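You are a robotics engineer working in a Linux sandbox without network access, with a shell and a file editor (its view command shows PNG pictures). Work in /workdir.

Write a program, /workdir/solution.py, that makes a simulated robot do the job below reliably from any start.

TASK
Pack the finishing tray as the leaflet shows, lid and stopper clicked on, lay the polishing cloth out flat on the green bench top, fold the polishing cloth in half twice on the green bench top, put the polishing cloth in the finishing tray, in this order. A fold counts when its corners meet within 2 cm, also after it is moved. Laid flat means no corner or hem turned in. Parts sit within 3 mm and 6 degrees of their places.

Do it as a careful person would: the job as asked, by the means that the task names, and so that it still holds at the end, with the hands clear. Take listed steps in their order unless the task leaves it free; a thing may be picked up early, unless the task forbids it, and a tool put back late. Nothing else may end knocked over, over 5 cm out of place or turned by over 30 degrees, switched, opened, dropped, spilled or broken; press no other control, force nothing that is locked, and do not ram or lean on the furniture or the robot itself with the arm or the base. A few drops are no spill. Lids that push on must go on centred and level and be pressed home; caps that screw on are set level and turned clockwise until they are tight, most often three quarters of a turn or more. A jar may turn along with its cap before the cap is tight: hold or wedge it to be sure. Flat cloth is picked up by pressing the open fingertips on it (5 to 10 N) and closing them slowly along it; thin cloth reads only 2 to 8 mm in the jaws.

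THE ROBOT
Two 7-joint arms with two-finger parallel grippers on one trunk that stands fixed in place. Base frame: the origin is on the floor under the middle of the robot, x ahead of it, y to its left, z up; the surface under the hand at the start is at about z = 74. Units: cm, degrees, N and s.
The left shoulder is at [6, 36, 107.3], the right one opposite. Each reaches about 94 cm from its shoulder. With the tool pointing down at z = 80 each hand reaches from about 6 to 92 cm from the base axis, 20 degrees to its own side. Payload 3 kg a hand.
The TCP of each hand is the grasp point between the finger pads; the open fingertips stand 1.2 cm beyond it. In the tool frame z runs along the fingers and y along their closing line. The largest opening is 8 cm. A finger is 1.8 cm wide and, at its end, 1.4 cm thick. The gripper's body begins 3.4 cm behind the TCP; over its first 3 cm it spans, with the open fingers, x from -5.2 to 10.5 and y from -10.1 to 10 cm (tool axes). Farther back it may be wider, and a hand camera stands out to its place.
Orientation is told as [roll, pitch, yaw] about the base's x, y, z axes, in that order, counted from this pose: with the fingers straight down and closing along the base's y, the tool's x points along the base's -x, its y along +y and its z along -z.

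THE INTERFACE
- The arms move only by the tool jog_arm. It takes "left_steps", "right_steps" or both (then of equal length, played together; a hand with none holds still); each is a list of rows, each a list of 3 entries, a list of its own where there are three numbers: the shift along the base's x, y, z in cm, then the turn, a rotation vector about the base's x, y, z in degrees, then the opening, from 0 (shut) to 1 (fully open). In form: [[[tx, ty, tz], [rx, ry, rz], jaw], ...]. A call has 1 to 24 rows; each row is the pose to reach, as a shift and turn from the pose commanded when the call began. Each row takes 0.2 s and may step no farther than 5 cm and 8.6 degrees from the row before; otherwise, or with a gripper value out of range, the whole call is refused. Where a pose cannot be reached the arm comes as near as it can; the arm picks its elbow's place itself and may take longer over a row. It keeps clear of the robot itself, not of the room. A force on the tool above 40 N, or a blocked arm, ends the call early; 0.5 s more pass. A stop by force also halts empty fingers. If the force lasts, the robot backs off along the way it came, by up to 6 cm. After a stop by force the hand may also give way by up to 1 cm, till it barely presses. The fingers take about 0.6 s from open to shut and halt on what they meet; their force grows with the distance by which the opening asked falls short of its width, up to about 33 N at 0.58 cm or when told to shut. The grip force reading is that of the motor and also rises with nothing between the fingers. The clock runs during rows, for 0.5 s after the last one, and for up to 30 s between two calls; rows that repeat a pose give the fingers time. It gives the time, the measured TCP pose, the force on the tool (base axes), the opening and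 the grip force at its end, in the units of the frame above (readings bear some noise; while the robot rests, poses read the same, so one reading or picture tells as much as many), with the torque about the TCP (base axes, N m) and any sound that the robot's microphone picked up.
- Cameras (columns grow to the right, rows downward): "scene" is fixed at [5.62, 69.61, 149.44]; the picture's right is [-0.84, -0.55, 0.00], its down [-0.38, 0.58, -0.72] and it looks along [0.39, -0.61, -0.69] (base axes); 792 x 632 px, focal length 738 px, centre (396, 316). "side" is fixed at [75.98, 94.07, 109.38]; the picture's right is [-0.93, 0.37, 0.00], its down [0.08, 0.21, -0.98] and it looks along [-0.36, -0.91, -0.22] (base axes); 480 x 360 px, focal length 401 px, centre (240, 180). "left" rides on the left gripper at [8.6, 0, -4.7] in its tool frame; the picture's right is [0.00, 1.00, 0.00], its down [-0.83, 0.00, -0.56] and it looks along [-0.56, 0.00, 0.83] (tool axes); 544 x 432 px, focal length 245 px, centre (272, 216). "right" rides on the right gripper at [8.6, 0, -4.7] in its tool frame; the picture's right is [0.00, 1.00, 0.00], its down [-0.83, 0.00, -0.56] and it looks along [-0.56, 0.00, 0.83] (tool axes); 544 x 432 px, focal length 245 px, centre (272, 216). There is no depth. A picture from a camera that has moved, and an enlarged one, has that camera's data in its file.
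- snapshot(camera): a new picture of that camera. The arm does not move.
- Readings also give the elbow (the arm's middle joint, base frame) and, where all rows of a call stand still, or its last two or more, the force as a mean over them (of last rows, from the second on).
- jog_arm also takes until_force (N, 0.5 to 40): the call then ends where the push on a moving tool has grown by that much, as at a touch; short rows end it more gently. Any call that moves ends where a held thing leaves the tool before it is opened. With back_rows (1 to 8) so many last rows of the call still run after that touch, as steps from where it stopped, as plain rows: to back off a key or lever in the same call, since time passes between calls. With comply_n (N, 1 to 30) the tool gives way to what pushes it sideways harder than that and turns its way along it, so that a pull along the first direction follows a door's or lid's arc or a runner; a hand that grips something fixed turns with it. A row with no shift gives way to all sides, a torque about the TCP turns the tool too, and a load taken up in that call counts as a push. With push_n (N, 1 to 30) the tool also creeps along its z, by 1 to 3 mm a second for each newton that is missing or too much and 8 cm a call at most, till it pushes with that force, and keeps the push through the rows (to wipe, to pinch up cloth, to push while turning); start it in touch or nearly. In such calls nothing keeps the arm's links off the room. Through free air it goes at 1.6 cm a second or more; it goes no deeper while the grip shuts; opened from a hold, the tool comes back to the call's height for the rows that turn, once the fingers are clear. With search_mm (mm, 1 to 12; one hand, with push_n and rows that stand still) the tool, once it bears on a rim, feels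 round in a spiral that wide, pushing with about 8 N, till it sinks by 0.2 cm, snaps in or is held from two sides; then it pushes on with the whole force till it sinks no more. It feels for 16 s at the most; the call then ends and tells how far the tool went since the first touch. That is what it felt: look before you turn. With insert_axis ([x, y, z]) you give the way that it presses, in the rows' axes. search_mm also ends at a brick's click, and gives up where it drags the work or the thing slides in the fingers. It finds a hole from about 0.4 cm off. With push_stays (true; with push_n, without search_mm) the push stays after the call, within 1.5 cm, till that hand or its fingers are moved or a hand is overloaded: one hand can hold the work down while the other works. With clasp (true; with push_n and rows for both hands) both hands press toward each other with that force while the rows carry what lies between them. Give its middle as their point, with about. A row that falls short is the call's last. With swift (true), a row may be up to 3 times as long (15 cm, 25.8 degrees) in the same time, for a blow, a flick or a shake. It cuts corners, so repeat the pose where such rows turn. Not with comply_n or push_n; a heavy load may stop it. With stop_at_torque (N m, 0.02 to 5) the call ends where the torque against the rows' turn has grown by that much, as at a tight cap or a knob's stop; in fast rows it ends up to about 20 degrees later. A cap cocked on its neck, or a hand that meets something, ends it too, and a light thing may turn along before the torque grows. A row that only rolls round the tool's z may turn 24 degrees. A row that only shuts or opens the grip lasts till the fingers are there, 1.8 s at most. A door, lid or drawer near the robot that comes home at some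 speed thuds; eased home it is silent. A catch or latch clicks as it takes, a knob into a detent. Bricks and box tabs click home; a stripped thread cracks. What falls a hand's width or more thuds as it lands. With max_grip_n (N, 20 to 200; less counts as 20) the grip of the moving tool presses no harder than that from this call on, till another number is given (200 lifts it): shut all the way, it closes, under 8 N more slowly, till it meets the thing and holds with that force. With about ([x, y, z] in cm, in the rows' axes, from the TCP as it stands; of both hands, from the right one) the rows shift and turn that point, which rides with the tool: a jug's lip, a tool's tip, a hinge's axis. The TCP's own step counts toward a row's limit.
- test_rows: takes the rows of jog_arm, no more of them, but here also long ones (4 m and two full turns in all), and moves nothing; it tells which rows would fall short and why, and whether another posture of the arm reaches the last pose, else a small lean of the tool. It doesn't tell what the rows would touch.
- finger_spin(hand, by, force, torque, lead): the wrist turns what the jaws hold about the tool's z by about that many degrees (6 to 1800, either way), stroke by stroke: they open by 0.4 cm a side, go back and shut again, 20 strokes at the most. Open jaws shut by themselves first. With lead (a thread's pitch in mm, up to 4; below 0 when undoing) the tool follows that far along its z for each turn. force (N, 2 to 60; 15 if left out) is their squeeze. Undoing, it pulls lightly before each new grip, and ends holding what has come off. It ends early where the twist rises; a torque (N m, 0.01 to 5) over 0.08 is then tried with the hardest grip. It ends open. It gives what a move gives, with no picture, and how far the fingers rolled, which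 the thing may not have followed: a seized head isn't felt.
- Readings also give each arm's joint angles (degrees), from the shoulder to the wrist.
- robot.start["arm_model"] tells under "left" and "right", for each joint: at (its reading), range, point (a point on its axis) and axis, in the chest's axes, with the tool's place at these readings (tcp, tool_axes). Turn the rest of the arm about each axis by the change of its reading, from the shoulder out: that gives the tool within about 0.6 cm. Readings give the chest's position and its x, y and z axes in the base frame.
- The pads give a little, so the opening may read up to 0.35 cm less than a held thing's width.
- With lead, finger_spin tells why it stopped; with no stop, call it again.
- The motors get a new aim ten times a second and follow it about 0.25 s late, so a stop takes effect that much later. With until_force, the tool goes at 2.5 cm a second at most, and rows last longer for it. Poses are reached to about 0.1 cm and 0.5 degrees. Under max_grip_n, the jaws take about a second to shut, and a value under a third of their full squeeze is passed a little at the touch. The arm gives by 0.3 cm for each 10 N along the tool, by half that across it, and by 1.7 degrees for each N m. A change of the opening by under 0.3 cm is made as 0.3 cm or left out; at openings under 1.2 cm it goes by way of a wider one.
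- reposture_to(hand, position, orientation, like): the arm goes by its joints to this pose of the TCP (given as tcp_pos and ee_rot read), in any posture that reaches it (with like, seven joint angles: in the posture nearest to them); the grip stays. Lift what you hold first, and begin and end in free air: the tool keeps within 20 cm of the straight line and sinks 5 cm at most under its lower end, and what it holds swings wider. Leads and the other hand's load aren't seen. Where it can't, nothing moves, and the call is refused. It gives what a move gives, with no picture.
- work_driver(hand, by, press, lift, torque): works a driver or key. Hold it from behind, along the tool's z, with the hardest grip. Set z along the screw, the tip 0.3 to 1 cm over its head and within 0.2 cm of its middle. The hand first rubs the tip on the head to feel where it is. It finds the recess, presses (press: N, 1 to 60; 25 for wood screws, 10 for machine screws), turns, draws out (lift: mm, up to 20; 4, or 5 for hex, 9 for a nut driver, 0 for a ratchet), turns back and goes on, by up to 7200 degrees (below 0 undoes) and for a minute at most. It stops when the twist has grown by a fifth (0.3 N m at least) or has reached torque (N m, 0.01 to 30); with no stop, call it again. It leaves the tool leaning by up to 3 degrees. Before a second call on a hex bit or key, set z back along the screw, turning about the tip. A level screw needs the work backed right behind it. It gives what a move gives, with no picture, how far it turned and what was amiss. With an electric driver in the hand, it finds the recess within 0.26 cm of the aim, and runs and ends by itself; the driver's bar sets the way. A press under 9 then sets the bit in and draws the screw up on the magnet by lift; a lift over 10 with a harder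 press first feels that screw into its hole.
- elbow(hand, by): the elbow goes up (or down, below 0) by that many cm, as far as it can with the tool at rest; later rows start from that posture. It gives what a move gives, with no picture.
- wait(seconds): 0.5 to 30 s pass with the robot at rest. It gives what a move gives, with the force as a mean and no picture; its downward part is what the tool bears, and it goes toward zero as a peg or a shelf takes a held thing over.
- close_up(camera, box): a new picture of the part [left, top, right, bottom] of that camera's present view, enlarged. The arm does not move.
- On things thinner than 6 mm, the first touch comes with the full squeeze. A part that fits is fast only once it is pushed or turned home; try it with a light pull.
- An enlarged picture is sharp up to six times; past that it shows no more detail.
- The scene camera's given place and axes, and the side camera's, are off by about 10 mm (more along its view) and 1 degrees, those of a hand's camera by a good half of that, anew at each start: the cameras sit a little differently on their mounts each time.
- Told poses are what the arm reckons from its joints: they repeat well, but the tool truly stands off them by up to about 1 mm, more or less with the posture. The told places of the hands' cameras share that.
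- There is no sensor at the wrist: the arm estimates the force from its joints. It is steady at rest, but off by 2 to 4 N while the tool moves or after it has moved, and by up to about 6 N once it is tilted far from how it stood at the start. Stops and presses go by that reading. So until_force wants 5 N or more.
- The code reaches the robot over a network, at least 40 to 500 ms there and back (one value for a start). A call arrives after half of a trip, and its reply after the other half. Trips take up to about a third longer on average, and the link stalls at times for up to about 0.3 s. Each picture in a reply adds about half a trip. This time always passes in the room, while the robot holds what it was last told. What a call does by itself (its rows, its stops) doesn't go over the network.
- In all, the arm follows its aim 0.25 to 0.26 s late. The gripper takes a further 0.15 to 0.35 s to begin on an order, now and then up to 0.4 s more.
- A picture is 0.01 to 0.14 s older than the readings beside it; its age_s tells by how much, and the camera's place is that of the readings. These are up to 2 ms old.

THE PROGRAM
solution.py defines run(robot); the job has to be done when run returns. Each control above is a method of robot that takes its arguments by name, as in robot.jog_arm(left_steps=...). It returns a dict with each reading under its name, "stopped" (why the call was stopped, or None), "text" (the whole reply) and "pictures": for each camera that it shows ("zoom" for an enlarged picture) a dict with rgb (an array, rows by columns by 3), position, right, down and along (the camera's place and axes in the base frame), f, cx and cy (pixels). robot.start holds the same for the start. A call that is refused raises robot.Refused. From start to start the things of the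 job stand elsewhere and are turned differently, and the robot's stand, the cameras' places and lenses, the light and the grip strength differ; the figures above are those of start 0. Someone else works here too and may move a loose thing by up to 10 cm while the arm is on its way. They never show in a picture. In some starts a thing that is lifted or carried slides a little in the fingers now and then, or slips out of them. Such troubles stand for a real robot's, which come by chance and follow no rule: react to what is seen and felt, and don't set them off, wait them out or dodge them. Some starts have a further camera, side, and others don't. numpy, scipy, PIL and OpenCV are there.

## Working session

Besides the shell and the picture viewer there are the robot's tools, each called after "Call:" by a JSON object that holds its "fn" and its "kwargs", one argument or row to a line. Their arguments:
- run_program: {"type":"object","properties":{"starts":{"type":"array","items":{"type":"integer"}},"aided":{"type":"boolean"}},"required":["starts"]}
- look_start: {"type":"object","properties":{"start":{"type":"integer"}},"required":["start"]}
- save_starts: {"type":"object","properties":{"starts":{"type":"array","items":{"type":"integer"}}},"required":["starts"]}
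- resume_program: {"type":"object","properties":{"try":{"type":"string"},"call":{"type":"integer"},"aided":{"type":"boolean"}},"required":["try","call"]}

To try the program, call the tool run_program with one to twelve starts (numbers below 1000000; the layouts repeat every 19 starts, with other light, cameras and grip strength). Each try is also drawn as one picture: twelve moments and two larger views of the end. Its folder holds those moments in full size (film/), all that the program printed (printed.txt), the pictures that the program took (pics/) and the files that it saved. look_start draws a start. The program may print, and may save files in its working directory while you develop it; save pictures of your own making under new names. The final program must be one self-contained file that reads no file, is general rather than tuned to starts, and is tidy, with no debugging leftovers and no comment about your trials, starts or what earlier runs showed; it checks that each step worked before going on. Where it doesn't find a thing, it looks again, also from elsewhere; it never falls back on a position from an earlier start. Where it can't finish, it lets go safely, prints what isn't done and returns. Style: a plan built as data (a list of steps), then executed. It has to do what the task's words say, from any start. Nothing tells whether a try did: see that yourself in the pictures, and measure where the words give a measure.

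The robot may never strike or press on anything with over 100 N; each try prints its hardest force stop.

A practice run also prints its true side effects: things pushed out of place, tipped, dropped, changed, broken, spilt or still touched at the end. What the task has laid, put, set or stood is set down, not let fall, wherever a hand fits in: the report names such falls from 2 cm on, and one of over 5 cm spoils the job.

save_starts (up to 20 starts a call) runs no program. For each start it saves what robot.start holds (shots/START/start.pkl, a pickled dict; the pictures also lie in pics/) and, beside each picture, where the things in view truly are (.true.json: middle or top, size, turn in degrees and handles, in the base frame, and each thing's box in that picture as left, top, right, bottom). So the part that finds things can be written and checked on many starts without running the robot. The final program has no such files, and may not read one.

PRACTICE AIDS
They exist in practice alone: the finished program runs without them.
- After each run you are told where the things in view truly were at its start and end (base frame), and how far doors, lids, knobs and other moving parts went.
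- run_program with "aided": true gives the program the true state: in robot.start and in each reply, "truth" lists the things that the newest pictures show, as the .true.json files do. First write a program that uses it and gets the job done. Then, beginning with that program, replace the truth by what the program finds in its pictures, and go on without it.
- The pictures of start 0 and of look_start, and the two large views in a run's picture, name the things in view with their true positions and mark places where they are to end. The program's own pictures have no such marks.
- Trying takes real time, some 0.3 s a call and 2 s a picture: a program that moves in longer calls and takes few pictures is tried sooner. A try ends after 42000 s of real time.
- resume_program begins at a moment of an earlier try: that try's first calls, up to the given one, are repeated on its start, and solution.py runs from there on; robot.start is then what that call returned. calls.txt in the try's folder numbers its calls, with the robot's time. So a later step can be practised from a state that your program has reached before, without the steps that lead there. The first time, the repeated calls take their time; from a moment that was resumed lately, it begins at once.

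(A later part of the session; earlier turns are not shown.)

```bash
cd /workdir && cat src/a_head.py src/b_rig.py src/c_see.py
```

```text
from dataclasses import dataclass
from functools import partial
from itertools import combinations, product
from typing import Callable

import numpy as np
import cv2
from scipy import ndimage, optimize
from scipy.spatial.transform import Rotation

HANDS = ("left", "right")
SIDE = {"left": 1.0, "right": -1.0}
OTHER = {"left": "right", "right": "left"}
SHOULDER = {"left": np.array([6.0, 36.0, 107.3]), "right": np.array([6.0, -36.0, 107.3])}
BENCH_Z = 74.0
BENCH_TINT = np.array([0.82, 1.0, 0.87])
TIP = 1.2
FULL_OPEN = 8.0
TOOL_DOWN = np.diag([-1.0, 1.0, -1.0])
CAMERA_IN_TOOL = np.array([8.6, 0.0, -4.7])
CAMERA_AXES = np.array([[0.0, -0.827, -0.562], [1.0, 0.0, 0.0], [0.0, -0.562, 0.827]])
AHEAD, LEFTWARD, UP = np.eye(3)


class Trouble(Exception):
    """A step could not be carried out."""


def unit(v):
    v = np.asarray(v, float)
    return v / max(np.linalg.norm(v), 1e-9)


def at(xy, z):
    return np.array([xy[0], xy[1], z], float)


def heading(deg):
    return np.array([np.cos(np.radians(deg)), np.sin(np.radians(deg))])


def bearing(v):
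    return np.degrees(np.arctan2(v[1], v[0]))


def across(v):
    """The level vector turned a quarter turn to the left."""
    return np.stack([-v[..., 1], v[..., 0]], -1)


def wrap(deg, period=360.0):
    return (deg + period / 2) % period - period / 2


def turn(axis, deg):
    return Rotation.from_rotvec(unit(axis) * np.radians(deg)).as_matrix()


def angle_between(first, second):
    return np.degrees(Rotation.from_matrix(second @ first.T).magnitude())


def tool(yaw=0.0, pitch=0.0, roll=0.0):
    """Tool axes; a positive pitch swings the fingers toward the camera's side."""
    return Rotation.from_euler("xyz", [roll, pitch, yaw], degrees=True).as_matrix() @ TOOL_DOWN


def tip_height(axes):
    """How far the TCP stands above the fingers' lowest edge."""
    return TIP * abs(axes[2, 2]) + 0.9 * abs(axes[2, 0])


# ---------------------------------------------------------------- cameras

class View:
    """A picture together with the place and axes of the camera that took it."""

    def __init__(self, picture, correction=None, gain=None):
        self.rgb = np.clip(picture["rgb"] * (1.0 if gain is None else gain), 0, 255).astype(np.uint8)
        self.f = float(picture["f"])
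        self.centre = np.array([picture["cx"], picture["cy"]], float) - 0.5
        self.told_pos = np.array(picture["position"], float)
        told = np.column_stack([picture["right"], picture["down"], picture["along"]])
        self.told_axes = Rotation.from_matrix(told).as_matrix()
        self.correct(np.zeros(6) if correction is None else correction)

    def correct(self, correction):
        self.pos = self.told_pos + self.told_axes @ correction[:3]
        self.axes = self.told_axes @ Rotation.from_rotvec(np.radians(correction[3:6])).as_matrix()

    def project(self, points):
        local = (np.asarray(points, float) - self.pos) @ self.axes
        return self.centre + self.f * local[..., :2] / np.maximum(local[..., 2:], 1e-3)

    def rays(self, pixels):
        flat = (np.asarray(pixels, float) - self.centre) / self.f
        return np.concatenate([flat, np.ones(flat.shape[:-1] + (1,))], -1) @ self.axes.T

    def on_plane(self, pixels, z):
        rays = self.rays(pixels)
        return self.pos + rays * ((z - self.pos[2]) / np.minimum(rays[..., 2:], -1e-3))

    def sample(self, image, points, border=0):
        px = np.clip(self.project(points), -1e4, 1e4).astype(np.float32)
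        flat = px.reshape(-1, px.shape[-2], 2)
        out = cv2.remap(image, flat[..., 0], flat[..., 1], cv2.INTER_LINEAR,
                        borderMode=cv2.BORDER_CONSTANT, borderValue=border)
        return out.reshape(px.shape[:-1] + image.shape[2:])


class Grid:
    """A level raster over the bench: rows run along the base's x, columns along its y."""

    def __init__(self, low, high, cell):
        self.low, self.cell = np.array(low, float), cell
        self.shape = tuple(np.ceil((np.array(high) - self.low) / cell).astype(int) + 1)

    def points(self, z):
        return self.world(np.moveaxis(np.indices(self.shape), 0, -1), z)

    def world(self, cells, z=None):
        xy = self.low + self.cell * np.asarray(cells, float)
        return xy if z is None else np.concatenate([xy, np.full(xy.shape[:-1] + (1,), z)], -1)

    def cells(self, xy):
        return (np.asarray(xy, float)[..., :2] - self.low) / self.cell


# ---------------------------------------------------------------- arms

NEAREST, FARTHEST = 22.3, 69.0
LONGEST_ROW = 4.9


def stretch(hand, position, axes):
    """How far the wrist would stand from the shoulder."""
    arm = position - 20.7 * axes[:, 2] - SHOULDER[hand]
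    along = arm @ axes[:, 2]
    return np.hypot(np.linalg.norm(arm - along * axes[:, 2]) - 8.8, along)


def yaw_of(hand, axes):
    """The tool's yaw, counted the way round that this hand's last joint can take."""
    return wrap(bearing(axes[:, 1]) - 90 + 50 * SIDE[hand]) - 50 * SIDE[hand]


def twist(hand, position, axes):
    """The last joint's turn from the arm's plane; positive toward its nearer stop."""
    return SIDE[hand] * (yaw_of(hand, axes) - bearing(position - SHOULDER[hand]))


def between(hand, first, last, share):
    """Tool axes on the way from first to last, turning the way round that the last joint can take."""
    yaws = yaw_of(hand, first), yaw_of(hand, last)
    leans = turn(UP, -yaws[0]) @ first, turn(UP, -yaws[1]) @ last
    change = Rotation.from_matrix(leans[1] @ leans[0].T).as_rotvec()
    return turn(UP, yaws[0] + share * (yaws[1] - yaws[0])) @ Rotation.from_rotvec(share * change).as_matrix() @ leans[0]


def reachable(hand, position, axes):
    """Whether the hand can take this pose and rise straight up from it."""
    nearest = min(stretch(hand, position + UP * rise, axes) for rise in (0, 6, 12, 18))
    return (nearest > NEAREST + 0.5 and stretch(hand, position, axes) < FARTHEST
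            and -185 < twist(hand, position, axes) < 108)


def keep_off(hand, position, axes):
    """The position, moved away from the shoulder if the elbow could not fold that far."""
    while stretch(hand, position, axes) < NEAREST:
        position = position + 0.2 * unit(at(position - 20.7 * axes[:, 2] - SHOULDER[hand], 0))
    return position


class Rig:
    """The two arms and their cameras, driven by poses in the base frame."""

    def __init__(self, robot):
        self.robot = robot
        self.state = dict(robot.start)
        self.jaw = {h: min(1.0, self.width(h) / FULL_OPEN) for h in HANDS}
        pictures = robot.start["pictures"] or {h: robot.snapshot(camera=h)["pictures"][h] for h in HANDS}
        self.lens = {h: (pictures[h]["f"], np.array([pictures[h]["cx"], pictures[h]["cy"]])) for h in HANDS}
        self.correction = {}
        self.gain = {}
        self.heard = ""

    def call(self, name, **arguments):
        reply = getattr(self.robot, name)(**arguments)
        if "left_tcp_pos" in reply:
            self.state = reply
        self.heard += str(reply.get("heard") or "")
        return reply

    def pos(self, hand):
        return np.array(self.state[hand + "_tcp_pos"], float)

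    def axes(self, hand):
        roll, pitch, yaw = self.state[hand + "_ee_rot"]
        return tool(yaw, pitch, roll)

    def width(self, hand):
        return self.state[hand + "_grip_width"]

    def force(self, hand):
        return np.array(self.state[hand + "_wrist_force"], float)

    def rows(self, paths, step, swing):
        """Rows for {hand: [(position, axes, opening), ...]}; None keeps a part of the pose."""
        now = {h: (self.pos(h), self.axes(h), self.jaw[h]) for h in paths}
        origin = dict(now)
        rows = {h: [] for h in paths}
        for leg in zip(*paths.values()):
            goal = {h: tuple(old if new is None else new for old, new in zip(now[h], pose))
                    for h, pose in zip(paths, leg)}
            spin = {h: Rotation.from_matrix(goal[h][1] @ now[h][1].T).as_rotvec() for h in paths}
            count = max(max(np.linalg.norm(goal[h][0] - now[h][0]) / step,
                            np.degrees(np.linalg.norm(spin[h])) / swing) for h in paths)
            count = max(1, int(np.ceil(count - 1e-6)))
            for h in paths:
                for share in np.arange(1, count + 1) / count:
                    axes = Rotation.from_rotvec(share * spin[h]).as_matrix() @ now[h][1]
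                    before = (rows[h] or [origin[h]])[-1][0]
                    shift = keep_off(h, now[h][0] + share * (goal[h][0] - now[h][0]), axes) - before
                    rows[h].append((before + unit(shift) * min(np.linalg.norm(shift), LONGEST_ROW), axes,
                                    now[h][2] + share * (goal[h][2] - now[h][2])))
            now = goal
        return origin, rows

    def follow(self, paths, step=4.0, swing=8.0, **options):
        """Move the hands together through their waypoints; ends early where a call is stopped."""
        origin, rows = self.rows(paths, step, swing)
        total = len(next(iter(rows.values())))
        size = int(np.ceil(total / np.ceil(total / 24)))
        for first in range(0, total, size):
            steps = {}
            for h in paths:
                chunk = rows[h][first:first + size]
                steps[h + "_steps"] = [
                    [(p - origin[h][0]).tolist(),
                     Rotation.from_matrix(axes @ origin[h][1].T).as_rotvec(degrees=True).tolist(),
                     float(np.clip(jaw, 0, 1))] for p, axes, jaw in chunk]
                origin[h] = chunk[-1]
                self.jaw[h] = chunk[-1][2]
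            reply = self.call("jog_arm", **steps, **options)
            if reply["stopped"]:
                break
        return reply

    def move(self, hand, position=None, axes=None, jaw=None, **options):
        return self.follow({hand: [(position, axes, jaw)]}, **options)

    def raise_elbows(self):
        """Bring back an elbow that has swung in toward the other arm."""
        for h in HANDS:
            wrist = self.pos(h) - 20.7 * self.axes(h)[:, 2] - SHOULDER[h]
            if SIDE[h] * (self.state[h + "_elbow"] - SHOULDER[h])[:2] @ across(unit(wrist[:2])) < -6:
                self.call("elbow", hand=h, by=20)

    def look(self, camera):
        picture = self.call("snapshot", camera=camera)["pictures"][camera]
        return View(picture, self.correction.get(camera), self.gain.get(camera))

    def close_look(self, hand, point, radius):
        """An enlarged picture, from the hand's camera, of what lies round this point."""
        local = ((point - self.pos(hand)) @ self.axes(hand) - CAMERA_IN_TOOL) @ CAMERA_AXES
        focal, centre = self.lens[hand]
        half = min(focal * radius / local[2] / centre[1], 1.0) * centre
        middle = np.clip(centre + focal * local[:2] / local[2], half, 2 * centre - half)
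        box = [int(round(edge)) for edge in (*(middle - half), *(middle + half))]
        picture = self.call("close_up", camera=hand, box=box)["pictures"]["zoom"]
        return View(picture, self.correction.get(hand), self.gain.get(hand))


# ---------------------------------------------------------------- colours and calibration

def hsv(rgb, blur=0.8):
    """Hue in degrees, saturation and value from 0 to 1."""
    smooth = cv2.GaussianBlur(rgb.astype(np.float32) / 255, (0, 0), blur)
    return np.moveaxis(cv2.cvtColor(smooth, cv2.COLOR_RGB2HSV), -1, 0)


def is_bench(rgb):
    hue, sat, val = hsv(rgb, 2.0)
    return (hue > 75) & (hue < 190) & (sat > 0.1) & (val > 0.08)


def white_balance(views):
    """Channel gains that give the bench top its own green."""
    seen = np.median(np.concatenate([v.rgb[is_bench(v.rgb)] for v in views]), 0)
    return BENCH_TINT * seen[1] / seen


def colours(view):
    """Masks of the colours that the things of the job have."""
    hue, sat, val = hsv(view.rgb)
    green = (hue > 85) & (hue < 185) & (sat > 0.11) & (val > 0.05)
    level = np.median(val[green]) if green.any() else 0.3
    hue = wrap(hue)
    return {
        "green": green,
        "yellow": (hue > 39) & (hue < 66) & (sat > 0.4),
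        "red": (hue > -20) & (hue < 11) & (sat > 0.42),
        "brown": (hue > 8) & (hue < 27) & (sat > 0.45) & (val < 1.5 * level),
        "tan": (hue > 22) & (hue < 41) & (sat > 0.33) & (sat < 0.72),
        "black": ~green & (sat < 0.33) & (val < 0.85 * level),
        "white": ~green & (sat < 0.22) & (val > 0.95 * level),
    }


def bench_texture(view, grid):
    """The bench's speckle as seen from straight above, and where it is in view."""
    points = grid.points(BENCH_Z)
    seen = cv2.erode(is_bench(view.rgb).astype(np.uint8), np.ones((5, 5), np.uint8))
    seen = view.sample(seen, points) > 0
    grey = np.log(view.sample(view.rgb[..., :2].astype(np.float32).mean(-1), points) + 8)
    weight = seen.astype(np.float32)
    coarse = cv2.GaussianBlur(grey * weight, (0, 0), 8) / (cv2.GaussianBlur(weight, (0, 0), 8) + 1e-4)
    return cv2.GaussianBlur((grey - coarse) * weight, (0, 0), 1.2), seen


def peak(score):
    """The best place in a score image, to a fraction of a cell."""
    r, c = np.unravel_index(np.argmax(score), score.shape)
    if not (0 < r < score.shape[0] - 1 and 0 < c < score.shape[1] - 1):
        return None
    lines = (score[r - 1:r + 2, c], score[r, c - 1:c + 2])
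    return np.array([r, c]) + [0.5 * (a - z) / min(a - 2 * m + z, -1e-9) for a, m, z in lines]


def speckle_matches(views, grid, reach, half=24):
    """Pixel pairs (view, pixel, view, pixel) that show the same spot of the bench."""
    maps = [bench_texture(v, grid) for v in views]
    whole = [cv2.erode(seen.astype(np.uint8), np.ones((2 * half + 1,) * 2, np.uint8)) > 0 for _, seen in maps]
    wide = half + int(reach / grid.cell)
    matches = []
    for i in range(len(views)):
        for j in range(i):
            for r in range(wide, grid.shape[0] - wide, 28):
                for c in range(wide, grid.shape[1] - wide, 28):
                    if not (whole[i][r, c] and whole[j][r, c]):
                        continue
                    score = cv2.matchTemplate(maps[j][0][r - wide:r + wide + 1, c - wide:c + wide + 1],
                                              maps[i][0][r - half:r + half + 1, c - half:c + half + 1],
                                              cv2.TM_CCOEFF_NORMED)
                    best = peak(score) if score.max() > 0.45 else None
                    if best is not None:
                        spots = grid.world([[r, c], np.array([r, c]) + best - (wide - half)], BENCH_Z)
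                        matches.append((i, views[i].project(spots[0]), j, views[j].project(spots[1])))
    return matches


def fit_mount(views, centre):
    """The camera's offset on its mount that makes the views agree, the misfit and the match count."""
    grid = Grid(np.array(centre[:2]) - 20, np.array(centre[:2]) + 20, 0.1)
    correction = np.zeros(6)
    for reach, tolerance in ((3.5, 0.3), (1.0, 0.06), (0.5, 0.04)):
        matches = speckle_matches(views, grid, reach)
        if len(matches) < 20:
            return correction, np.inf, len(matches)
        first, a, second, b = (np.array(column) for column in zip(*matches))

        def misfit(trial):
            gaps = np.zeros((len(matches), 2))
            for k, view in enumerate(views):
                view.correct(trial)
                gaps[first == k] += view.on_plane(a[first == k], BENCH_Z)[:, :2]
                gaps[second == k] -= view.on_plane(b[second == k], BENCH_Z)[:, :2]
            return np.concatenate([gaps.ravel(), 0.05 * trial])

        correction = optimize.least_squares(misfit, correction, loss="cauchy", f_scale=tolerance).x
        error = np.median(np.abs(misfit(correction)))
    return correction, error, len(matches)
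```

```bash
cd /workdir && cat src/g_sheet.py src/i_fold.py src/j_plan.py
```

```text
# ---------------------------------------------------------------- the cloth's shape

CLOTH_SIDE = 33.3
SPACING = 0.25
LOW = 0.65


def smoothed(image, sigma):
    return cv2.GaussianBlur(image, (0, 0), sigma)


def cloth_pixels(view):
    """Masks of the cloth, with its deep folds and sheen, and of all that is cloth or bench."""
    masks, brush = colours(view), np.ones((7, 7), np.uint8)
    cloth = masks["yellow"] | (cv2.morphologyEx(masks["yellow"].astype(np.uint8), cv2.MORPH_CLOSE, brush) > 0) & ~masks["green"]
    either = cv2.morphologyEx((cloth | masks["green"]).astype(np.uint8), cv2.MORPH_CLOSE, brush)
    return cloth.astype(np.float32), (cv2.erode(either, brush) * clear_of_fingers(view)).astype(np.float32)


def relief(views, usable, grid):
    """The height over the bench at which the views agree best on the mottle, for each cell."""
    greys = [np.log(view.rgb[..., :2].astype(np.float32).mean(-1) + 8) for view in views]
    heights, scores = np.arange(-0.5, 4.0, 0.1), []
    for height in heights:
        points, details = grid.points(BENCH_Z + height), []
        for view, grey, mask in zip(views, greys, usable):
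            layers = view.sample(np.dstack([grey * mask, mask]), points)
            fine, coarse = smoothed(layers, 1.0), smoothed(layers, 4.0)
            detail = (fine[..., 0] / (fine[..., 1] + 1e-4) - coarse[..., 0] / (coarse[..., 1] + 1e-4)) * layers[..., 1]
            details.append(detail / np.sqrt(smoothed(detail ** 2, 5.0) + 1e-5))
        scores.append(smoothed(sum(details) ** 2 - sum(detail ** 2 for detail in details), 5.0))
    return heights[np.argmax(scores, 0)]


def extent(points):
    """The shorter and the longer side of the smallest rectangle round these points."""
    return np.sort(cv2.minAreaRect(np.asarray(points, np.float32))[1])


@dataclass(eq=False)
class Anchor:
    """A point of the edge to lift the cloth by, and how much it looks like a corner and like a hem (0 to 1)."""
    point: np.ndarray
    inward: np.ndarray
    angle: float
    corner: float
    hem: float


class Outline:
    """The cloth's edge on the bench, anticlockwise from above, and its height, from several views."""

    def __init__(self, views, site):
        grid = Grid(site.bench[0] - 4, site.bench[1] + 4, 0.125)
        points = grid.points(BENCH_Z + 0.1)
        cloth, usable = zip(*map(cloth_pixels, views))
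        seen = np.array([view.sample(clear_of_fingers(view).astype(np.float32), points) > 0.99 for view in views])
        hits = np.array([view.sample(mask, points) > 0.5 for view, mask in zip(views, cloth)]) & seen
        common = ndimage.binary_opening((hits == seen).all(0) & seen.any(0), np.ones((3, 3)))
        common &= np.all((points[..., :2] > site.bench[0] - 2) & (points[..., :2] < site.bench[1] + 2), -1)
        labels, _ = ndimage.label(common)
        sizes = np.bincount(labels[site.open_bench(points) & common], minlength=1)
        if sizes.max() * grid.cell ** 2 < 60:
            raise Trouble("the cloth is not in sight")
        mask = ndimage.binary_fill_holes(labels == sizes.argmax())
        self.area = mask.sum() * grid.cell ** 2
        self.openness = self.area / CLOTH_SIDE ** 2
        self.centre = grid.world(np.argwhere(mask).mean(0))
        loop = max(cv2.findContours(mask.astype(np.uint8), cv2.RETR_EXTERNAL, cv2.CHAIN_APPROX_NONE)[0], key=len)
        loop = ndimage.gaussian_filter1d(grid.world(loop[:, 0, ::-1]), 1.5, 0, mode="wrap")
        loop = loop if cv2.contourArea(loop.astype(np.float32), True) > 0 else loop[::-1]
        loop = np.vstack([loop, loop[:1]])
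        run = np.r_[0, np.cumsum(np.linalg.norm(np.diff(loop, axis=0), axis=1))]
        self.edge = np.column_stack([np.interp(np.arange(0, run[-1], SPACING), run, loop[:, k]) for k in (0, 1)])

        self.grid = Grid(self.edge.min(0) - 5, self.edge.max(0) + 5, 0.15)
        cells = self.grid.points(BENCH_Z)
        depth = (ndimage.distance_transform_edt(mask) - ndimage.distance_transform_edt(~mask)) * grid.cell
        self.depths = ndimage.map_coordinates(depth, np.moveaxis(grid.cells(cells), -1, 0), order=1, mode="nearest")
        self.heights = relief(views, usable, self.grid)
        self.heights -= np.median(self.heights[(self.depths < -2.5) & site.open_bench(cells, 2.0)])
        inward = across(self.ahead(0.5) - self.ahead(-0.5))
        self.raised = np.maximum(self.height(self.edge + 0.2 * inward), self.height(self.edge + 1.2 * inward) - 0.2)
        self.raised[~site.open_bench(self.edge, -0.3)] = 2 * LOW

    def read(self, layer, xy):
        return ndimage.map_coordinates(layer, np.moveaxis(self.grid.cells(xy), -1, 0), order=1, mode="nearest")

    def height(self, xy):
        return self.read(self.heights, xy)

    def depth(self, xy):
        """How far inside the edge these points lie."""
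        return self.read(self.depths, xy)

    def ahead(self, cm):
        return np.roll(self.edge, -int(round(cm / SPACING)), 0)

    def angles(self, near=0.75, far=3.5):
        """The inner angle at each point of the edge, in degrees."""
        onward, back = self.ahead(far) - self.ahead(near), self.ahead(-far) - self.ahead(-near)
        return (bearing(back.T) - bearing(onward.T)) % 360

    def tips(self, widest):
        """Indices of the edge's convex points."""
        sharp = self.angles(0.0, 2.0)
        return np.flatnonzero((sharp == ndimage.minimum_filter1d(sharp, 21, mode="wrap")) & (sharp < widest))

    def corners(self):
        """Points that look like the cloth's own corners, as {index: likeness from 0 to 1}."""
        angles = self.angles()
        raised = ndimage.uniform_filter1d(self.raised, 25, mode="wrap")
        return {i: np.exp(-0.5 * ((angles[i] - 88) / 17) ** 2) / (1 + (raised[i] / LOW) ** 4) for i in self.tips(125.0)}

    def hems(self):
        """The first and last index of each straight stretch of the edge that lies flat, longest first."""
        count = len(self.edge)
        loop, lifted = np.vstack([self.edge] * 2), np.tile(self.raised > LOW, 2)
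        runs = []
        for first in np.flatnonzero(~lifted[:count]):
            points = loop[first:first + int(1.1 * CLOTH_SIDE / SPACING)] - loop[first]
            chords = points / (np.linalg.norm(points, axis=1, keepdims=True) + 1e-9)
            steps = np.arange(len(points))
            bow = np.abs(np.tril(across(chords) @ points.T)).max(1)
            share = np.cumsum(lifted[first + steps]) / (steps + 1)
            fits = (bow < 0.45 + 0.03 * steps * SPACING) & (share < 0.25) & ~lifted[first + steps]
            runs.append((first, first + steps[fits].max()))
        hems, taken = [], np.zeros(count, bool)
        for first, last in sorted(runs, key=lambda run: -np.linalg.norm(loop[run[1]] - loop[run[0]])):
            covered = np.arange(first, last) % count
            if len(covered) * SPACING > 6 and taken[covered].mean() < 0.3:
                taken[covered] = True
                hems.append((first, last % count))
        return hems

    def anchors(self):
        """The corners, the ends of the hems and the other tips of the edge."""
        corners, angles, found = self.corners(), self.angles(), []
        flat = ndimage.uniform_filter1d((self.raised < LOW).astype(float), 17, mode="wrap")
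        inward = across(self.ahead(3.0) - self.ahead(-3.0))
        likely = sorted((i for i in corners if corners[i] > 0.3), key=corners.get, reverse=True)
        for i in [*likely, *np.ravel(self.hems()), *self.tips(150.0)]:
            if all(np.linalg.norm(self.edge[i] - other.point) > 2.5 for other in found):
                found.append(Anchor(self.edge[i], unit(inward[i]), angles[i], corners.get(i, 0.0), min(2 * flat[i], 1.0)))
        return found

    def promise(self, first, second):
        """The share of the cloth that should lie open after it has been lifted by these two anchors."""
        span, both = np.linalg.norm(second.point - first.point), first.corner * second.corner
        gaps = np.linalg.norm(np.linspace(first.point, second.point, 20)[:, None] - self.edge, axis=-1)
        along_hem = np.mean((gaps.min(1) < 1.8) & (self.raised[gaps.argmin(1)] < LOW))
        along_edge = np.mean(gaps.min(1) < 1.8)
        by_chord = 0.22 + 0.006 * min(span, 36.0) + 0.05 * (first.hem + second.hem)
        if span > CLOTH_SIDE + 2:
            return by_chord - 0.02 * max(span - 38.0, 0.0)
        by_hem = 0.33 + 0.016 * span
        by_corners = 0.6 + 0.2 * along_edge * (span > CLOTH_SIDE - 5)
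        gain = max(min(1.25 * along_hem, 1.0) ** 2 * (by_hem - by_chord), both * (by_corners - by_chord))
        return by_chord + gain + 0.04 * (first.corner + second.corner)

    def quad(self):
        """The four points of the edge that enclose the most: near right, far right, far left, near left."""
        picks = [int(np.argmax(self.edge @ heading(a))) for a in (225, 315, 45, 135)]
        for k in list(range(4)) * 3:
            before, after = self.edge[picks[k - 1]], self.edge[picks[(k + 1) % 4]]
            picks[k] = int(np.argmax(self.edge @ across(before - after)))
        first = int(np.argmax((self.edge[picks] - self.centre) @ heading(225)))
        return self.edge[np.roll(picks, -first)]

    def rim(self, start, way):
        """Where the edge crosses the ray from this point inside."""
        offsets = self.edge - start
        return self.edge[np.argmin(np.abs(offsets @ across(way)) + 100 * (offsets @ way < 0))]

    def slack(self):
        """How far the worst of the four corners is from that of the taut square."""
        quad = self.quad()
        quad -= quad.mean(0)
        ideal = np.array([[-1, -1], [1, -1], [1, 1], [-1, 1]]) * CLOTH_SIDE / 2
        spin = np.degrees(np.arctan2(np.sum(across(ideal) * quad), np.sum(ideal * quad)))
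        return np.linalg.norm(quad - ideal @ turn(UP, spin)[:2, :2].T, axis=1).max()

    def is_open(self):
        """Whether all four corners lie out, though there may be slack between them."""
        angles = self.angles()
        sharp = self.edge[[i for i in self.tips(125.0) if abs(angles[i] - 88) < 20]]
        return self.openness > 0.85 and all(np.linalg.norm(sharp - corner, axis=1).min(initial=9) < 1.0 for corner in self.quad())

    def is_flat(self):
        return self.openness > 0.965 and self.slack() < 0.9


# ---------------------------------------------------------------- folding and stowing the cloth

HALF_HANG = CLOTH_SIDE / 2 - 2.0
DRAG = 27.0
SPINE_OPENING = 4.6
SPINE_DEPTH = 3.0


@dataclass(frozen=True, eq=False)
class Fold:
    """The corners between which the crease runs, the way it is carried, how it is pinched, and the size that results."""
    sides: tuple
    way: np.ndarray
    opening: float
    force: float
    inset: float
    pitches: tuple
    size: tuple


FIRST_FOLD = Fold(([2, 3], [0, 1]), AHEAD[:2], 4.3, PINCH_FORCE, 1.3, (0, 15, 30), (16.4, 33.4))
SECOND_FOLD = Fold(([1, 2], [0, 3]), -LEFTWARD[:2], 5.6, 10.0, 0.9, (-15,), (16.3, 16.6))


def roomy_y(x, distance):
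    """The y at which the right hand, at this x, is that far from its shoulder."""
    return SHOULDER["right"][1] + np.sqrt(max(distance ** 2 - (x - SHOULDER["right"][0]) ** 2, 0.0))


class Folder(ClothHands):
    """Folds the flat cloth along lifted creases and draws it into the tray."""

    def __init__(self, site):
        super().__init__(site)
        self.tolerance = 0.8

    def check_size(self, size, fold, allowance=0.0):
        """Corners that do not meet make the folded cloth larger by half their distance."""
        excess = size - fold.size
        log("size", size.round(2), "excess", excess.round(2))
        if excess.max() > self.tolerance + allowance or excess.min() < -1.2:
            self.tolerance = min(self.tolerance + 0.1, 1.1)
            raise Trouble("the cloth's corners do not meet")

    def straddle(self, hand, middle, line, fold):
        """A pinch across the crease, where that meets the cloth's edge."""
        outward = SIDE[hand] * line
        spot = self.outline.rim(middle, outward) - fold.inset * outward
        options = [tool(bearing(-outward), pitch) for pitch in fold.pitches]
        axes = next((a for a in options if stretch(hand, fingertips_at(spot, a), a) > 29), options[-1])
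        return Pinch(0.0, fingertips_at(spot, axes), axes, fold.opening)

    def landing(self, fold):
        """Where the crease is to come down, so that the hands have room for the step after."""
        if fold is FIRST_FOLD:
            return np.array([self.back - 13.2, max(roomy_y(self.back - 27, 48.0), self.site.tray.foot[1] + 34)])
        bay = self.site.tray.point(CLOTH_BAY)
        return np.array([bay[0], max(roomy_y(bay[0], 44.0), bay[1] + 26)])

    def fold(self, fold):
        """Pinch up a ridge along the middle, lift it, and lay both halves down behind it."""
        rig, quad = self.rig, self.outline.quad()
        ends = [quad[side].mean(0) for side in fold.sides]
        line, landing, pole = unit(ends[0] - ends[1]), self.landing(fold), at(across(fold.way), 0)
        pinches = {h: self.straddle(h, np.mean(ends, 0), line, fold) for h in HANDS}
        if not self.pinch(pinches, fold.force):
            raise Trouble("the crease could not be pinched up")
        centre = np.mean([pinch.position for pinch in pinches.values()], 0)
        spin = turn(UP, wrap(bearing(fold.way) + 90 - bearing(line), 180))

        def path(*profile):
            legs = {h: [] for h in HANDS}
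            for (h, pinch), (short, height, opening) in product(pinches.items(), profile):
                middle = np.maximum(landing - short * fold.way, [NEAREST_X, -np.inf])
                position = at(middle, pinch.position[2] + height) + spin @ at(pinch.position - centre, 0)
                axes = turn(pole, self.lean(h, position, spin @ pinch.axes, pole)) @ spin @ pinch.axes
                legs[h].append((position, axes, opening / FULL_OPEN))
            return legs

        lifted = path((DRAG, HALF_HANG + 2, 0))
        rig.follow({h: [(pinches[h].position + UP * (HALF_HANG - 2), None, None)] + lifted[h] for h in HANDS}, step=2.0)
        rig.call("wait", seconds=1.0)
        rel(rig, "hang")
        rig.follow(path((DRAG - 2, HALF_HANG + 0.5, 0), (DRAG - 12, HALF_HANG - 3.5, 0), (DRAG - 18, HALF_HANG / 2 - 1, 0),
                        (2, 1.2, 0), (0, 0.6, 0)), step=1.6)
        rig.follow(path(*[(-opening / 2, 0.6, opening) for opening in (0.75, 1.5, 2.25, 3, 3, 3, 3)]))
        rig.follow(path((-1.5, 9, 3)), step=1.5)
        self.where = landing - 7 * fold.way
        tag("fold")
        self.check_size(extent(self.look().edge), fold)

    def in_tray(self):
        """Look down into the tray; points of the cloth in and round its bay."""
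        site = self.site
        view, bay = site.view_tray(), site.tray.point(CLOTH_BAY, BAY_FLOOR + 0.8)
        grid = Grid(bay[:2] - 20, bay[:2] + 20, 0.125)
        points = grid.points(bay[2])
        cloth = (view.sample(cloth_pixels(view)[0], points) > 0.5) & (site.ground(points)[..., 2] < bay[2])
        keep(self.rig, view, bay, "tray %.2f" % tray.score)
        return grid.world(np.argwhere(largest(ndimage.binary_opening(cloth, np.ones((5, 5))))))

    def spine_pinch(self, pitch):
        """A pinch whose inner finger stays on the folded cloth while the outer one sweeps all its layers up."""
        corners = self.outline.quad()[:2]
        outward = across(unit(corners[0] - corners[1]))
        axes = turn(at(across(outward), 0), 3.0) @ tool(bearing(outward) + 90, pitch)
        spot = self.outline.rim(self.outline.centre - 0.7 * AHEAD[:2], outward) - (SPINE_DEPTH - SPINE_OPENING / 2) * outward
        position = at(fingertips_at(spot, axes), BENCH_Z + 0.05 + finger_drop(axes, SPINE_OPENING))
        return Pinch(0.0, position, axes, SPINE_OPENING, drift=-0.465 * at(outward, 0))

    def stow(self):
        """Draw the folded cloth by its spine over the rim and into the tray's bay."""
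        rig, site = self.rig, self.site
        self.in_tray()
        bay, inward = site.tray.point(CLOTH_BAY, BAY_FLOOR), -site.tray.axes[:, 1]
        profile = [bay + along * inward + UP * height for along, height in ((-16, 4.5), (-4, 4.0), (3, 2.5), (6, 0.8))]
        pitch = next((p for p in (0, 5, 10, 15) if all(stretch("right", point + UP * TIP, tool(0, p)) > NEAREST + 0.5
                                                       for point in profile)), 20)
        for _ in range(3):
            site.park("left")
            if self.pinch({"right": self.spine_pinch(pitch)}):
                break
            self.release(["right"])
            self.check_size(extent(self.look().edge), SECOND_FOLD)
        else:
            raise Trouble("the folded cloth could not be pinched up")
        axes = tool(site.tray.yaw, pitch)
        rel(rig, "swept")
        rig.follow({"right": [(point + UP * tip_height(axes), axes, None) for point in profile]}, step=1.5)
        end = rig.pos("right")
        rig.follow({"right": [(end + inward * opening / 2, None, opening / FULL_OPEN) for opening in (1, 2, 3, 3, 3)]
                    + [(end + 1.5 * inward + UP * 6, None, None)]}, step=1.5)
        cloth = self.in_tray()
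        if not len(cloth) or not site.in_bay(cloth, -0.5).all():
            raise Trouble("the cloth is not inside the tray's bay")
        self.check_size(extent(cloth), SECOND_FOLD, 0.8)

    def retrieve(self, cloth):
        """Pinch the cloth up out of the tray and set it down on the bench."""
        rig, site = self.rig, self.site
        spot = cloth[np.argmin(np.linalg.norm(cloth - cloth.mean(0), axis=1))]
        axes = tool(0, self.lean("right", at(spot, 86.0), tool()))
        if not self.pinch({"right": Pinch(0.0, fingertips_at(spot, axes) + UP * BAY_FLOOR, axes, SPINE_OPENING)}):
            raise Trouble("the cloth could not be taken out of the tray")
        high, low = at(self.middle + [8, -14], HANG_Z), at(self.middle + [0, 8], BENCH_Z + 4)
        rig.follow({"right": [(at([high[0], spot[1] + 6], 100), tool(), None), (high, None, None), (low, None, None)]}, step=2.5)
        self.release(["right"])
        self.where = self.middle

    def lay_flat(self):
        """Spread the cloth on the bench, wherever an earlier step has left it."""
        if self.outline is not None:
            cloth = self.in_tray()
            cloth = cloth[self.site.in_bay(cloth, 5.5)]
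            if len(cloth) > 500:
                self.retrieve(cloth)
        self.spread()

    def let_go(self):
        """After a failed step, lower what the hands still hold of the cloth, and open them."""
        rig, hands = self.rig, [h for h in HANDS if self.holds(h)]
        if hands:
            rig.follow({h: [(np.minimum(rig.pos(h), self.site.ground(rig.pos(h)) + UP * 5), None, None)] for h in hands},
                       step=1.0, until_force=10.0)
            self.release(hands)
        self.site.lift_hands()


# ---------------------------------------------------------------- the plan

@dataclass
class Step:
    """An action that checks its own result, how to let go after it fails, and how many steps back the plan then resumes."""
    goal: str
    action: Callable
    let_go: Callable
    tries: int
    back: int = 0


def make_plan(site):
    packer, folder = Packer(site), Folder(site)
    return [
        Step("find the things on the bench", site.survey, site.lift_hands, 3),
        *[Step(f"pack the {part.name}", partial(packer.pack, part), packer.put_aside, 6) for part in PARTS],
        Step("lay the cloth out flat", folder.lay_flat, folder.let_go, 4),
        Step("fold the cloth in half", partial(folder.fold, FIRST_FOLD), folder.let_go, 6, back=1),
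        Step("fold the cloth in half again", partial(folder.fold, SECOND_FOLD), folder.let_go, 6, back=2),
        Step("put the cloth in the tray", folder.stow, folder.let_go, 4, back=3),
    ]


def attempt(robot, goal, action):
    """Carry the action out; whether it worked."""
    try:
        action()
    except (Trouble, robot.Refused) as trouble:
        print(f"Could not {goal}: {trouble}")
        log("TROUBLE", goal, trouble)
        return False
    log("DONE", goal)
    return True


def execute(robot, plan):
    """Work through the plan; the steps that remain undone."""
    index = 0
    while index < len(plan):
        step = plan[index]
        if attempt(robot, step.goal, step.action):
            index += 1
            continue
        attempt(robot, "let go", step.let_go)
        step.tries -= 1
        if not step.tries:
            break
        index -= step.back
    return plan[index:]


def run(robot):
    site = Workplace(Rig(robot))
    undone = execute(robot, make_plan(site))
    attempt(robot, "take the hands clear", site.lift_hands)
    print("Not done: " + ", ".join(step.goal for step in undone) if undone else "The job is done.")
```

```bash
cd /workdir && cat src/e_bench.py
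```

```text
# ---------------------------------------------------------------- the workplace

LEAFLET_RISE = np.array([13.4, 0.0, 26.5])
HEAP_HEIGHT = 7.5


def clearance(points, position, axes, opening):
    """The gap between the hand, with its fingers this far apart, and the points."""
    local = (points - position) @ axes
    local[:, 1] = np.abs(local[:, 1])
    half = opening / 2
    boxes = (((-1.0, half, -1.0), (1.0, half + 1.5, TIP)), ((-1.1, half, -3.4), (1.1, half + 2.7, -1.0)),
             ((-3.6, 0, -11.0), (3.6, 10.3, -3.4)), ((-5.4, 0, -10.0), (10.8, 3.0, -3.4)),
             ((-6.5, 0, -28.0), (6.5, 6.5, -9.0)))
    return min(np.linalg.norm(np.maximum(0, np.maximum(low - local, local - high)), axis=1).min()
               for low, high in map(np.array, boxes))


def hand_points(position, axes):
    """Points on the hand and wrist, for the other hand to keep clear of."""
    body = [[x, y, z] for x in (-3.6, 3.6) for y in np.linspace(-10.3, 10.3, 7) for z in (-3.4, -7, -11)]
    camera = [[x, y, z] for x in (-5.4, 7, 10.8) for y in (-3, 3) for z in (-3.4, -10)]
    wrist = [ring(6.5, z)[::6] for z in (-12, -20, -28)]
    return position + np.vstack([body, camera, *wrist]) @ axes.T


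def arm_line(hand, position, axes):
    """Points along the middle of the wrist and the forearm, with the elbow up."""
    wrist = position - 20.7 * axes[:, 2]
    back = SHOULDER[hand] - wrist
    joint = wrist + 8.8 * unit(back - (back @ axes[:, 2]) * axes[:, 2])
    elbow = (joint + SHOULDER[hand]) / 2 + UP * np.sqrt(max(36 ** 2 - stretch(hand, position, axes) ** 2 / 4, 0))
    bends = (position - 10 * axes[:, 2], wrist, joint, elbow)
    return np.vstack([np.linspace(a, b, 10) for a, b in zip(bends, bends[1:])])


def arms_apart(left, right):
    """Whether the two hands can take these poses at once."""
    gaps = np.linalg.norm(arm_line("left", *left)[:, None] - arm_line("right", *right), axis=-1)
    return gaps.min() > 13.5 and clearance(hand_points(*left), *right, FULL_OPEN / 2) > 1.8


def body_points(part, place):
    """Points on the part's surface, to keep clear of."""
    if part.round:
        layers = [ring(1.2 if part is BOTTLE and z > 6.5 else part.radius, z)[::2]
                  for z in np.arange(part.height, 0, -0.7)]
    else:
        layers = [[[x, y, z] for x in np.linspace(-2, 2, 5) for y in np.linspace(-2.8, 2.8, 7)]
                  for z in np.arange(part.height, 0, -0.9)]
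    return place.foot + np.concatenate(layers) @ place.axes.T


def eye_pose(point, yaw, pitch):
    """The tool pose that puts the hand's camera at this point."""
    axes = tool(yaw, pitch)
    return np.asarray(point, float) - axes @ CAMERA_IN_TOOL, axes


class Workplace:
    """What is known of the bench and the things on it, and moves that keep clear of them."""

    def __init__(self, rig):
        self.rig = rig
        self.grid = Grid((10, -80), (105, 68), 0.25)
        self.bench = self.leaflet = self.tray = None
        self.places = {}
        self.heap = np.zeros((0, 3))

    def backdrop(self):
        """Points on the leaflet and on the wall behind the bench."""
        foot = np.linspace(at(self.leaflet[0], BENCH_Z), at(self.leaflet[1], BENCH_Z), 30)
        leaflet = foot + np.linspace(0, 1, 22)[:, None, None] * LEAFLET_RISE
        wall = [[self.bench[1][0], y, z] for y in np.arange(-60, 70, 4.0) for z in np.arange(75, 135, 4.0)]
        return np.vstack([leaflet.reshape(-1, 3), wall])

    def clutter(self, but=None, give=0.0):
        """Points on the tray's rim, the heaped cloth (pressed down by as much as it may give) and the parts."""
        rim = np.array([[x, y, TRAY_HEIGHT] for x in np.linspace(-15, 15, 31) for y in np.linspace(-11.5, 11.5, 24)
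                        if x > 6.9 or x < -14 or abs(y) > 10.6])
        parts = [body_points(part, place) for part, place in self.places.items() if part is not but]
        return np.vstack([self.tray.foot + rim @ self.tray.axes.T, self.heap - UP * give, *parts])

    def obstacles(self, but=None, give=0.0):
        return np.vstack([self.backdrop(), self.clutter(but, give)])

    def tray_local(self, xy):
        return (np.asarray(xy, float)[..., :2] - self.tray.foot[:2]) @ self.tray.axes[:2, :2]

    def in_bay(self, xy, margin=0.0):
        return np.all(np.abs(self.tray_local(xy) - CLOTH_BAY) < BAY_SIDE / 2 - margin, -1)

    def on_tray(self, xy, margin=0.0):
        return np.all(np.abs(self.tray_local(xy)) < np.array(TRAY_SIZE) / 2 + margin, -1)

    def ground(self, xy):
        """The points of the bench, the tray's bay or its pocketed shelf on which things would rest here."""
        xy = np.asarray(xy, float)[..., :2]
        shelf = self.tray_local(xy)[..., 0] > CLOTH_BAY[0] + BAY_SIDE / 2
        z = BENCH_Z + self.on_tray(xy) * np.where(shelf, TRAY_HEIGHT, BAY_FLOOR)
        return np.concatenate([xy, z[..., None]], -1)

    def open_bench(self, xy, margin=0.0):
        """Whether these points are on the green top, off the tray and not under the leaflet."""
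        xy = np.asarray(xy, float)[..., :2]
        inside = np.all((xy > self.bench[0] + margin) & (xy < self.bench[1] - margin), -1)
        face = np.interp(xy[..., 1], self.leaflet[:, 1], self.leaflet[:, 0])
        behind = ((xy[..., 0] > face - margin) & (xy[..., 1] > self.leaflet[0, 1] - margin)
                  & (xy[..., 1] < self.leaflet[1, 1] + margin))
        return inside & ~self.on_tray(xy, margin) & ~behind

    def travel(self, hand, position, axes, jaw=None, height=None):
        """Go up, across and down, at a height that clears the leaflet."""
        rig = self.rig
        start, first = rig.pos(hand), rig.axes(hand)
        height = max(start[2], position[2]) if height is None else height
        backdrop = self.backdrop()
        poses = [(start + share * (position - start), between(hand, first, axes, share))
                 for share in np.linspace(0.1, 0.9, 9)]
        while height < 112 and min(clearance(backdrop, at(p, height), a, FULL_OPEN) for p, a in poses) < 1.0:
            height += 2.0
        path = [(at(start, height), None, None)] if abs(height - start[2]) > 0.3 else []
        path += [(at(poses[4][0], height), poses[4][1], jaw), (at(position, height), axes, jaw)]
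        if abs(height - position[2]) > 0.01:
            path.append((position, axes, jaw))
        rig.follow({hand: path})
        if np.linalg.norm(rig.pos(hand) - position) > 1.5:
            self.recover(hand, position, axes)

    def recover(self, hand, position, axes):
        """Reach a pose in free air by way of the joints after the straight way fell short."""
        rig = self.rig
        rig.move(hand, at(rig.pos(hand), max(rig.pos(hand)[2], 100.0)))
        above = at(position, max(position[2], 100.0))
        orientation = Rotation.from_matrix(axes @ TOOL_DOWN).as_euler("xyz", degrees=True)
        try:
            rig.call("reposture_to", hand=hand, position=above.tolist(), orientation=orientation.tolist())
        except rig.robot.Refused as refusal:
            raise Trouble(f"the {hand} hand cannot reach {np.round(position)}") from refusal
        rig.move(hand, position, axes)
        if np.linalg.norm(rig.pos(hand) - position) > 1.5:
            raise Trouble(f"the {hand} hand cannot reach {np.round(position)}")

    def park(self, hand):
        """Put the hand up and out of the other one's way."""
        rest = np.array([38.0, 58.0 * SIDE[hand], 116.0])
        if np.linalg.norm(self.rig.pos(hand) - rest) > 2:
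            self.travel(hand, rest, tool(), height=max(self.rig.pos(hand)[2], 102.0))

    def lift_hands(self, z=102.0):
        rig = self.rig
        if min(rig.pos(h)[2] for h in HANDS) < z - 1:
            rig.follow({h: [(at(rig.pos(h), max(rig.pos(h)[2], z)), None, None)] for h in HANDS})

    def views_from(self, poses):
        """Bring both open hands to these poses, high over the bench, and take their pictures."""
        rig = self.rig
        self.lift_hands()
        crowded = 20 - (rig.pos("left") - rig.pos("right"))[1]
        if crowded > 1:
            rig.follow({h: [(rig.pos(h) + LEFTWARD * SIDE[h] * crowded / 2, None, None)] for h in HANDS})
        rig.follow({h: [((rig.pos(h) + position) / 2, between(h, rig.axes(h), axes, 0.5), 1.0), (position, axes, 1.0)]
                    for h, (position, axes) in poses.items()})
        for h, (position, axes) in poses.items():
            if np.linalg.norm(rig.pos(h) - position) > 6 or angle_between(rig.axes(h), axes) > 15:
                self.recover(h, position, axes)
        return [rig.look(h) for h in HANDS]

    def overview(self, apart=27.0, z=112.0):
        """Pictures of the whole bench from both hands."""
        return [view for x, pitch in ((52.0, -5.0), (46.0, 28.0)) for view in
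                self.views_from({h: (np.array([x, apart * SIDE[h], z]), tool(0, pitch)) for h in HANDS})]

    def map_fixtures(self, views):
        bench = find_bench(views, self.grid)
        leaflet, tray = find_leaflet(views, self.grid, bench), find_tray(views, self.grid)
        if leaflet is None or tray is None:
            raise Trouble("the tray or the leaflet is not in sight")
        self.bench, self.leaflet, self.tray = bench, leaflet, tray

    def view_tray(self):
        """Measure the tray from straight above with the right hand; the picture."""
        for _ in range(2):
            self.park("left")
            was = self.tray.foot
            self.travel("right", *eye_pose(was + UP * 36, 0, 21), jaw=1.0)
            view = self.rig.look("right")
            found = (refine(view, TRAY_OUTLINES, self.tray, 1.5, 2.0), find_tray([view], self.grid))
            self.tray = max(filter(None, found), key=lambda place: place.score)
            log("view_tray", self.tray.foot, "%.1f %.2f" % (self.tray.yaw, self.tray.score))
            if self.tray.score > 0.25 and np.linalg.norm(self.tray.foot - was) < 4:
                return view
            self.map_fixtures(self.overview())
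        raise Trouble("the tray cannot be measured")

    def map_things(self, views, parts, ruled_out=()):
        """Note where these parts and the cloth lie, on the open bench or on the tray."""
        ground = self.ground(self.grid.points(BENCH_Z))
        allowed = self.open_bench(ground, 0.5)
        yellow = (vote(views, self.grid, "yellow", BENCH_Z + 2) > 0.4) & allowed
        cloth = largest(ndimage.binary_opening(yellow, np.ones((5, 5))))
        cells = self.grid.world(np.argwhere(cloth[::4, ::4]) * 4, BENCH_Z)
        depth = ndimage.distance_transform_edt(cloth)[::4, ::4][cloth[::4, ::4]] * self.grid.cell
        tops = np.minimum(3.5 + 1.5 * depth, HEAP_HEIGHT)
        self.heap = np.vstack([cells + np.outer(tops * share, UP) for share in (0.3, 0.65, 1.0)])
        allowed &= ~ndimage.binary_erosion(cloth, iterations=8)
        self.places = {part: place for part, place in self.places.items() if part not in parts}
        for part in sorted(parts, key=lambda part: part is TIN):
            cells = allowed | (self.on_tray(ground, -0.8) & (part is not BLOCK))
            taken = [(place.foot, other.radius + 1.0) for other, place in self.places.items()]
            for xy, radius in taken + [(xy, 2.5) for missed, xy in ruled_out if missed is part]:
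                cells = cells & (np.linalg.norm(ground[..., :2] - xy[:2], axis=-1) > radius)
            place = spot(part, views, self.grid, ground, cells)
            if place is not None:
                self.places[part] = place

    def calibrate(self):
        """Find each hand camera's true seat from views of the bench's speckle."""
        rig = self.rig
        x = float(np.clip(self.leaflet[:, 0].min() - 20, 40, 50))
        low = self.tray.foot[1] + 16
        centres = {"left": np.array([x, low + 44]), "right": np.array([x, low])}
        views = {h: [] for h in HANDS}
        for shift, z, yaw, pitch in (((2, 0), 104, 0, 25), ((2, -8), 87, 0, 0), ((2, 8), 87, 0, 0),
                                     ((0, 6), 89, -75, 10), ((2, 0), 88, 0, 30), ((0, -6), 89, 75, 10)):
            rig.follow({h: [(at(centres[h] + shift, z), tool(yaw, pitch), 1.0)] for h in HANDS})
            for h in HANDS:
                views[h].append(rig.look(h))
        rig.follow({h: [(at(centres[h], 100), tool(), 1.0)] for h in HANDS})
        for h in HANDS:
            correction, misfit, _ = fit_mount(views[h], centres[h])
            if misfit > 0.1 or np.abs(correction).max() > 3.0:
                raise Trouble(f"the {h} camera's views of the bench do not agree")
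            rig.correction[h] = correction

    def survey(self):
        rig = self.rig
        rig.gain = {}
        views = self.overview()
        rig.gain = {h: white_balance(views[k::2]) for k, h in enumerate(HANDS)}
        for view, hand in zip(views, HANDS * 2):
            view.rgb = np.clip(view.rgb * rig.gain[hand], 0, 255).astype(np.uint8)
        self.map_fixtures(views)
        self.calibrate()
        views = self.overview()
        self.map_fixtures(views)
        self.map_things(views, PARTS)
```

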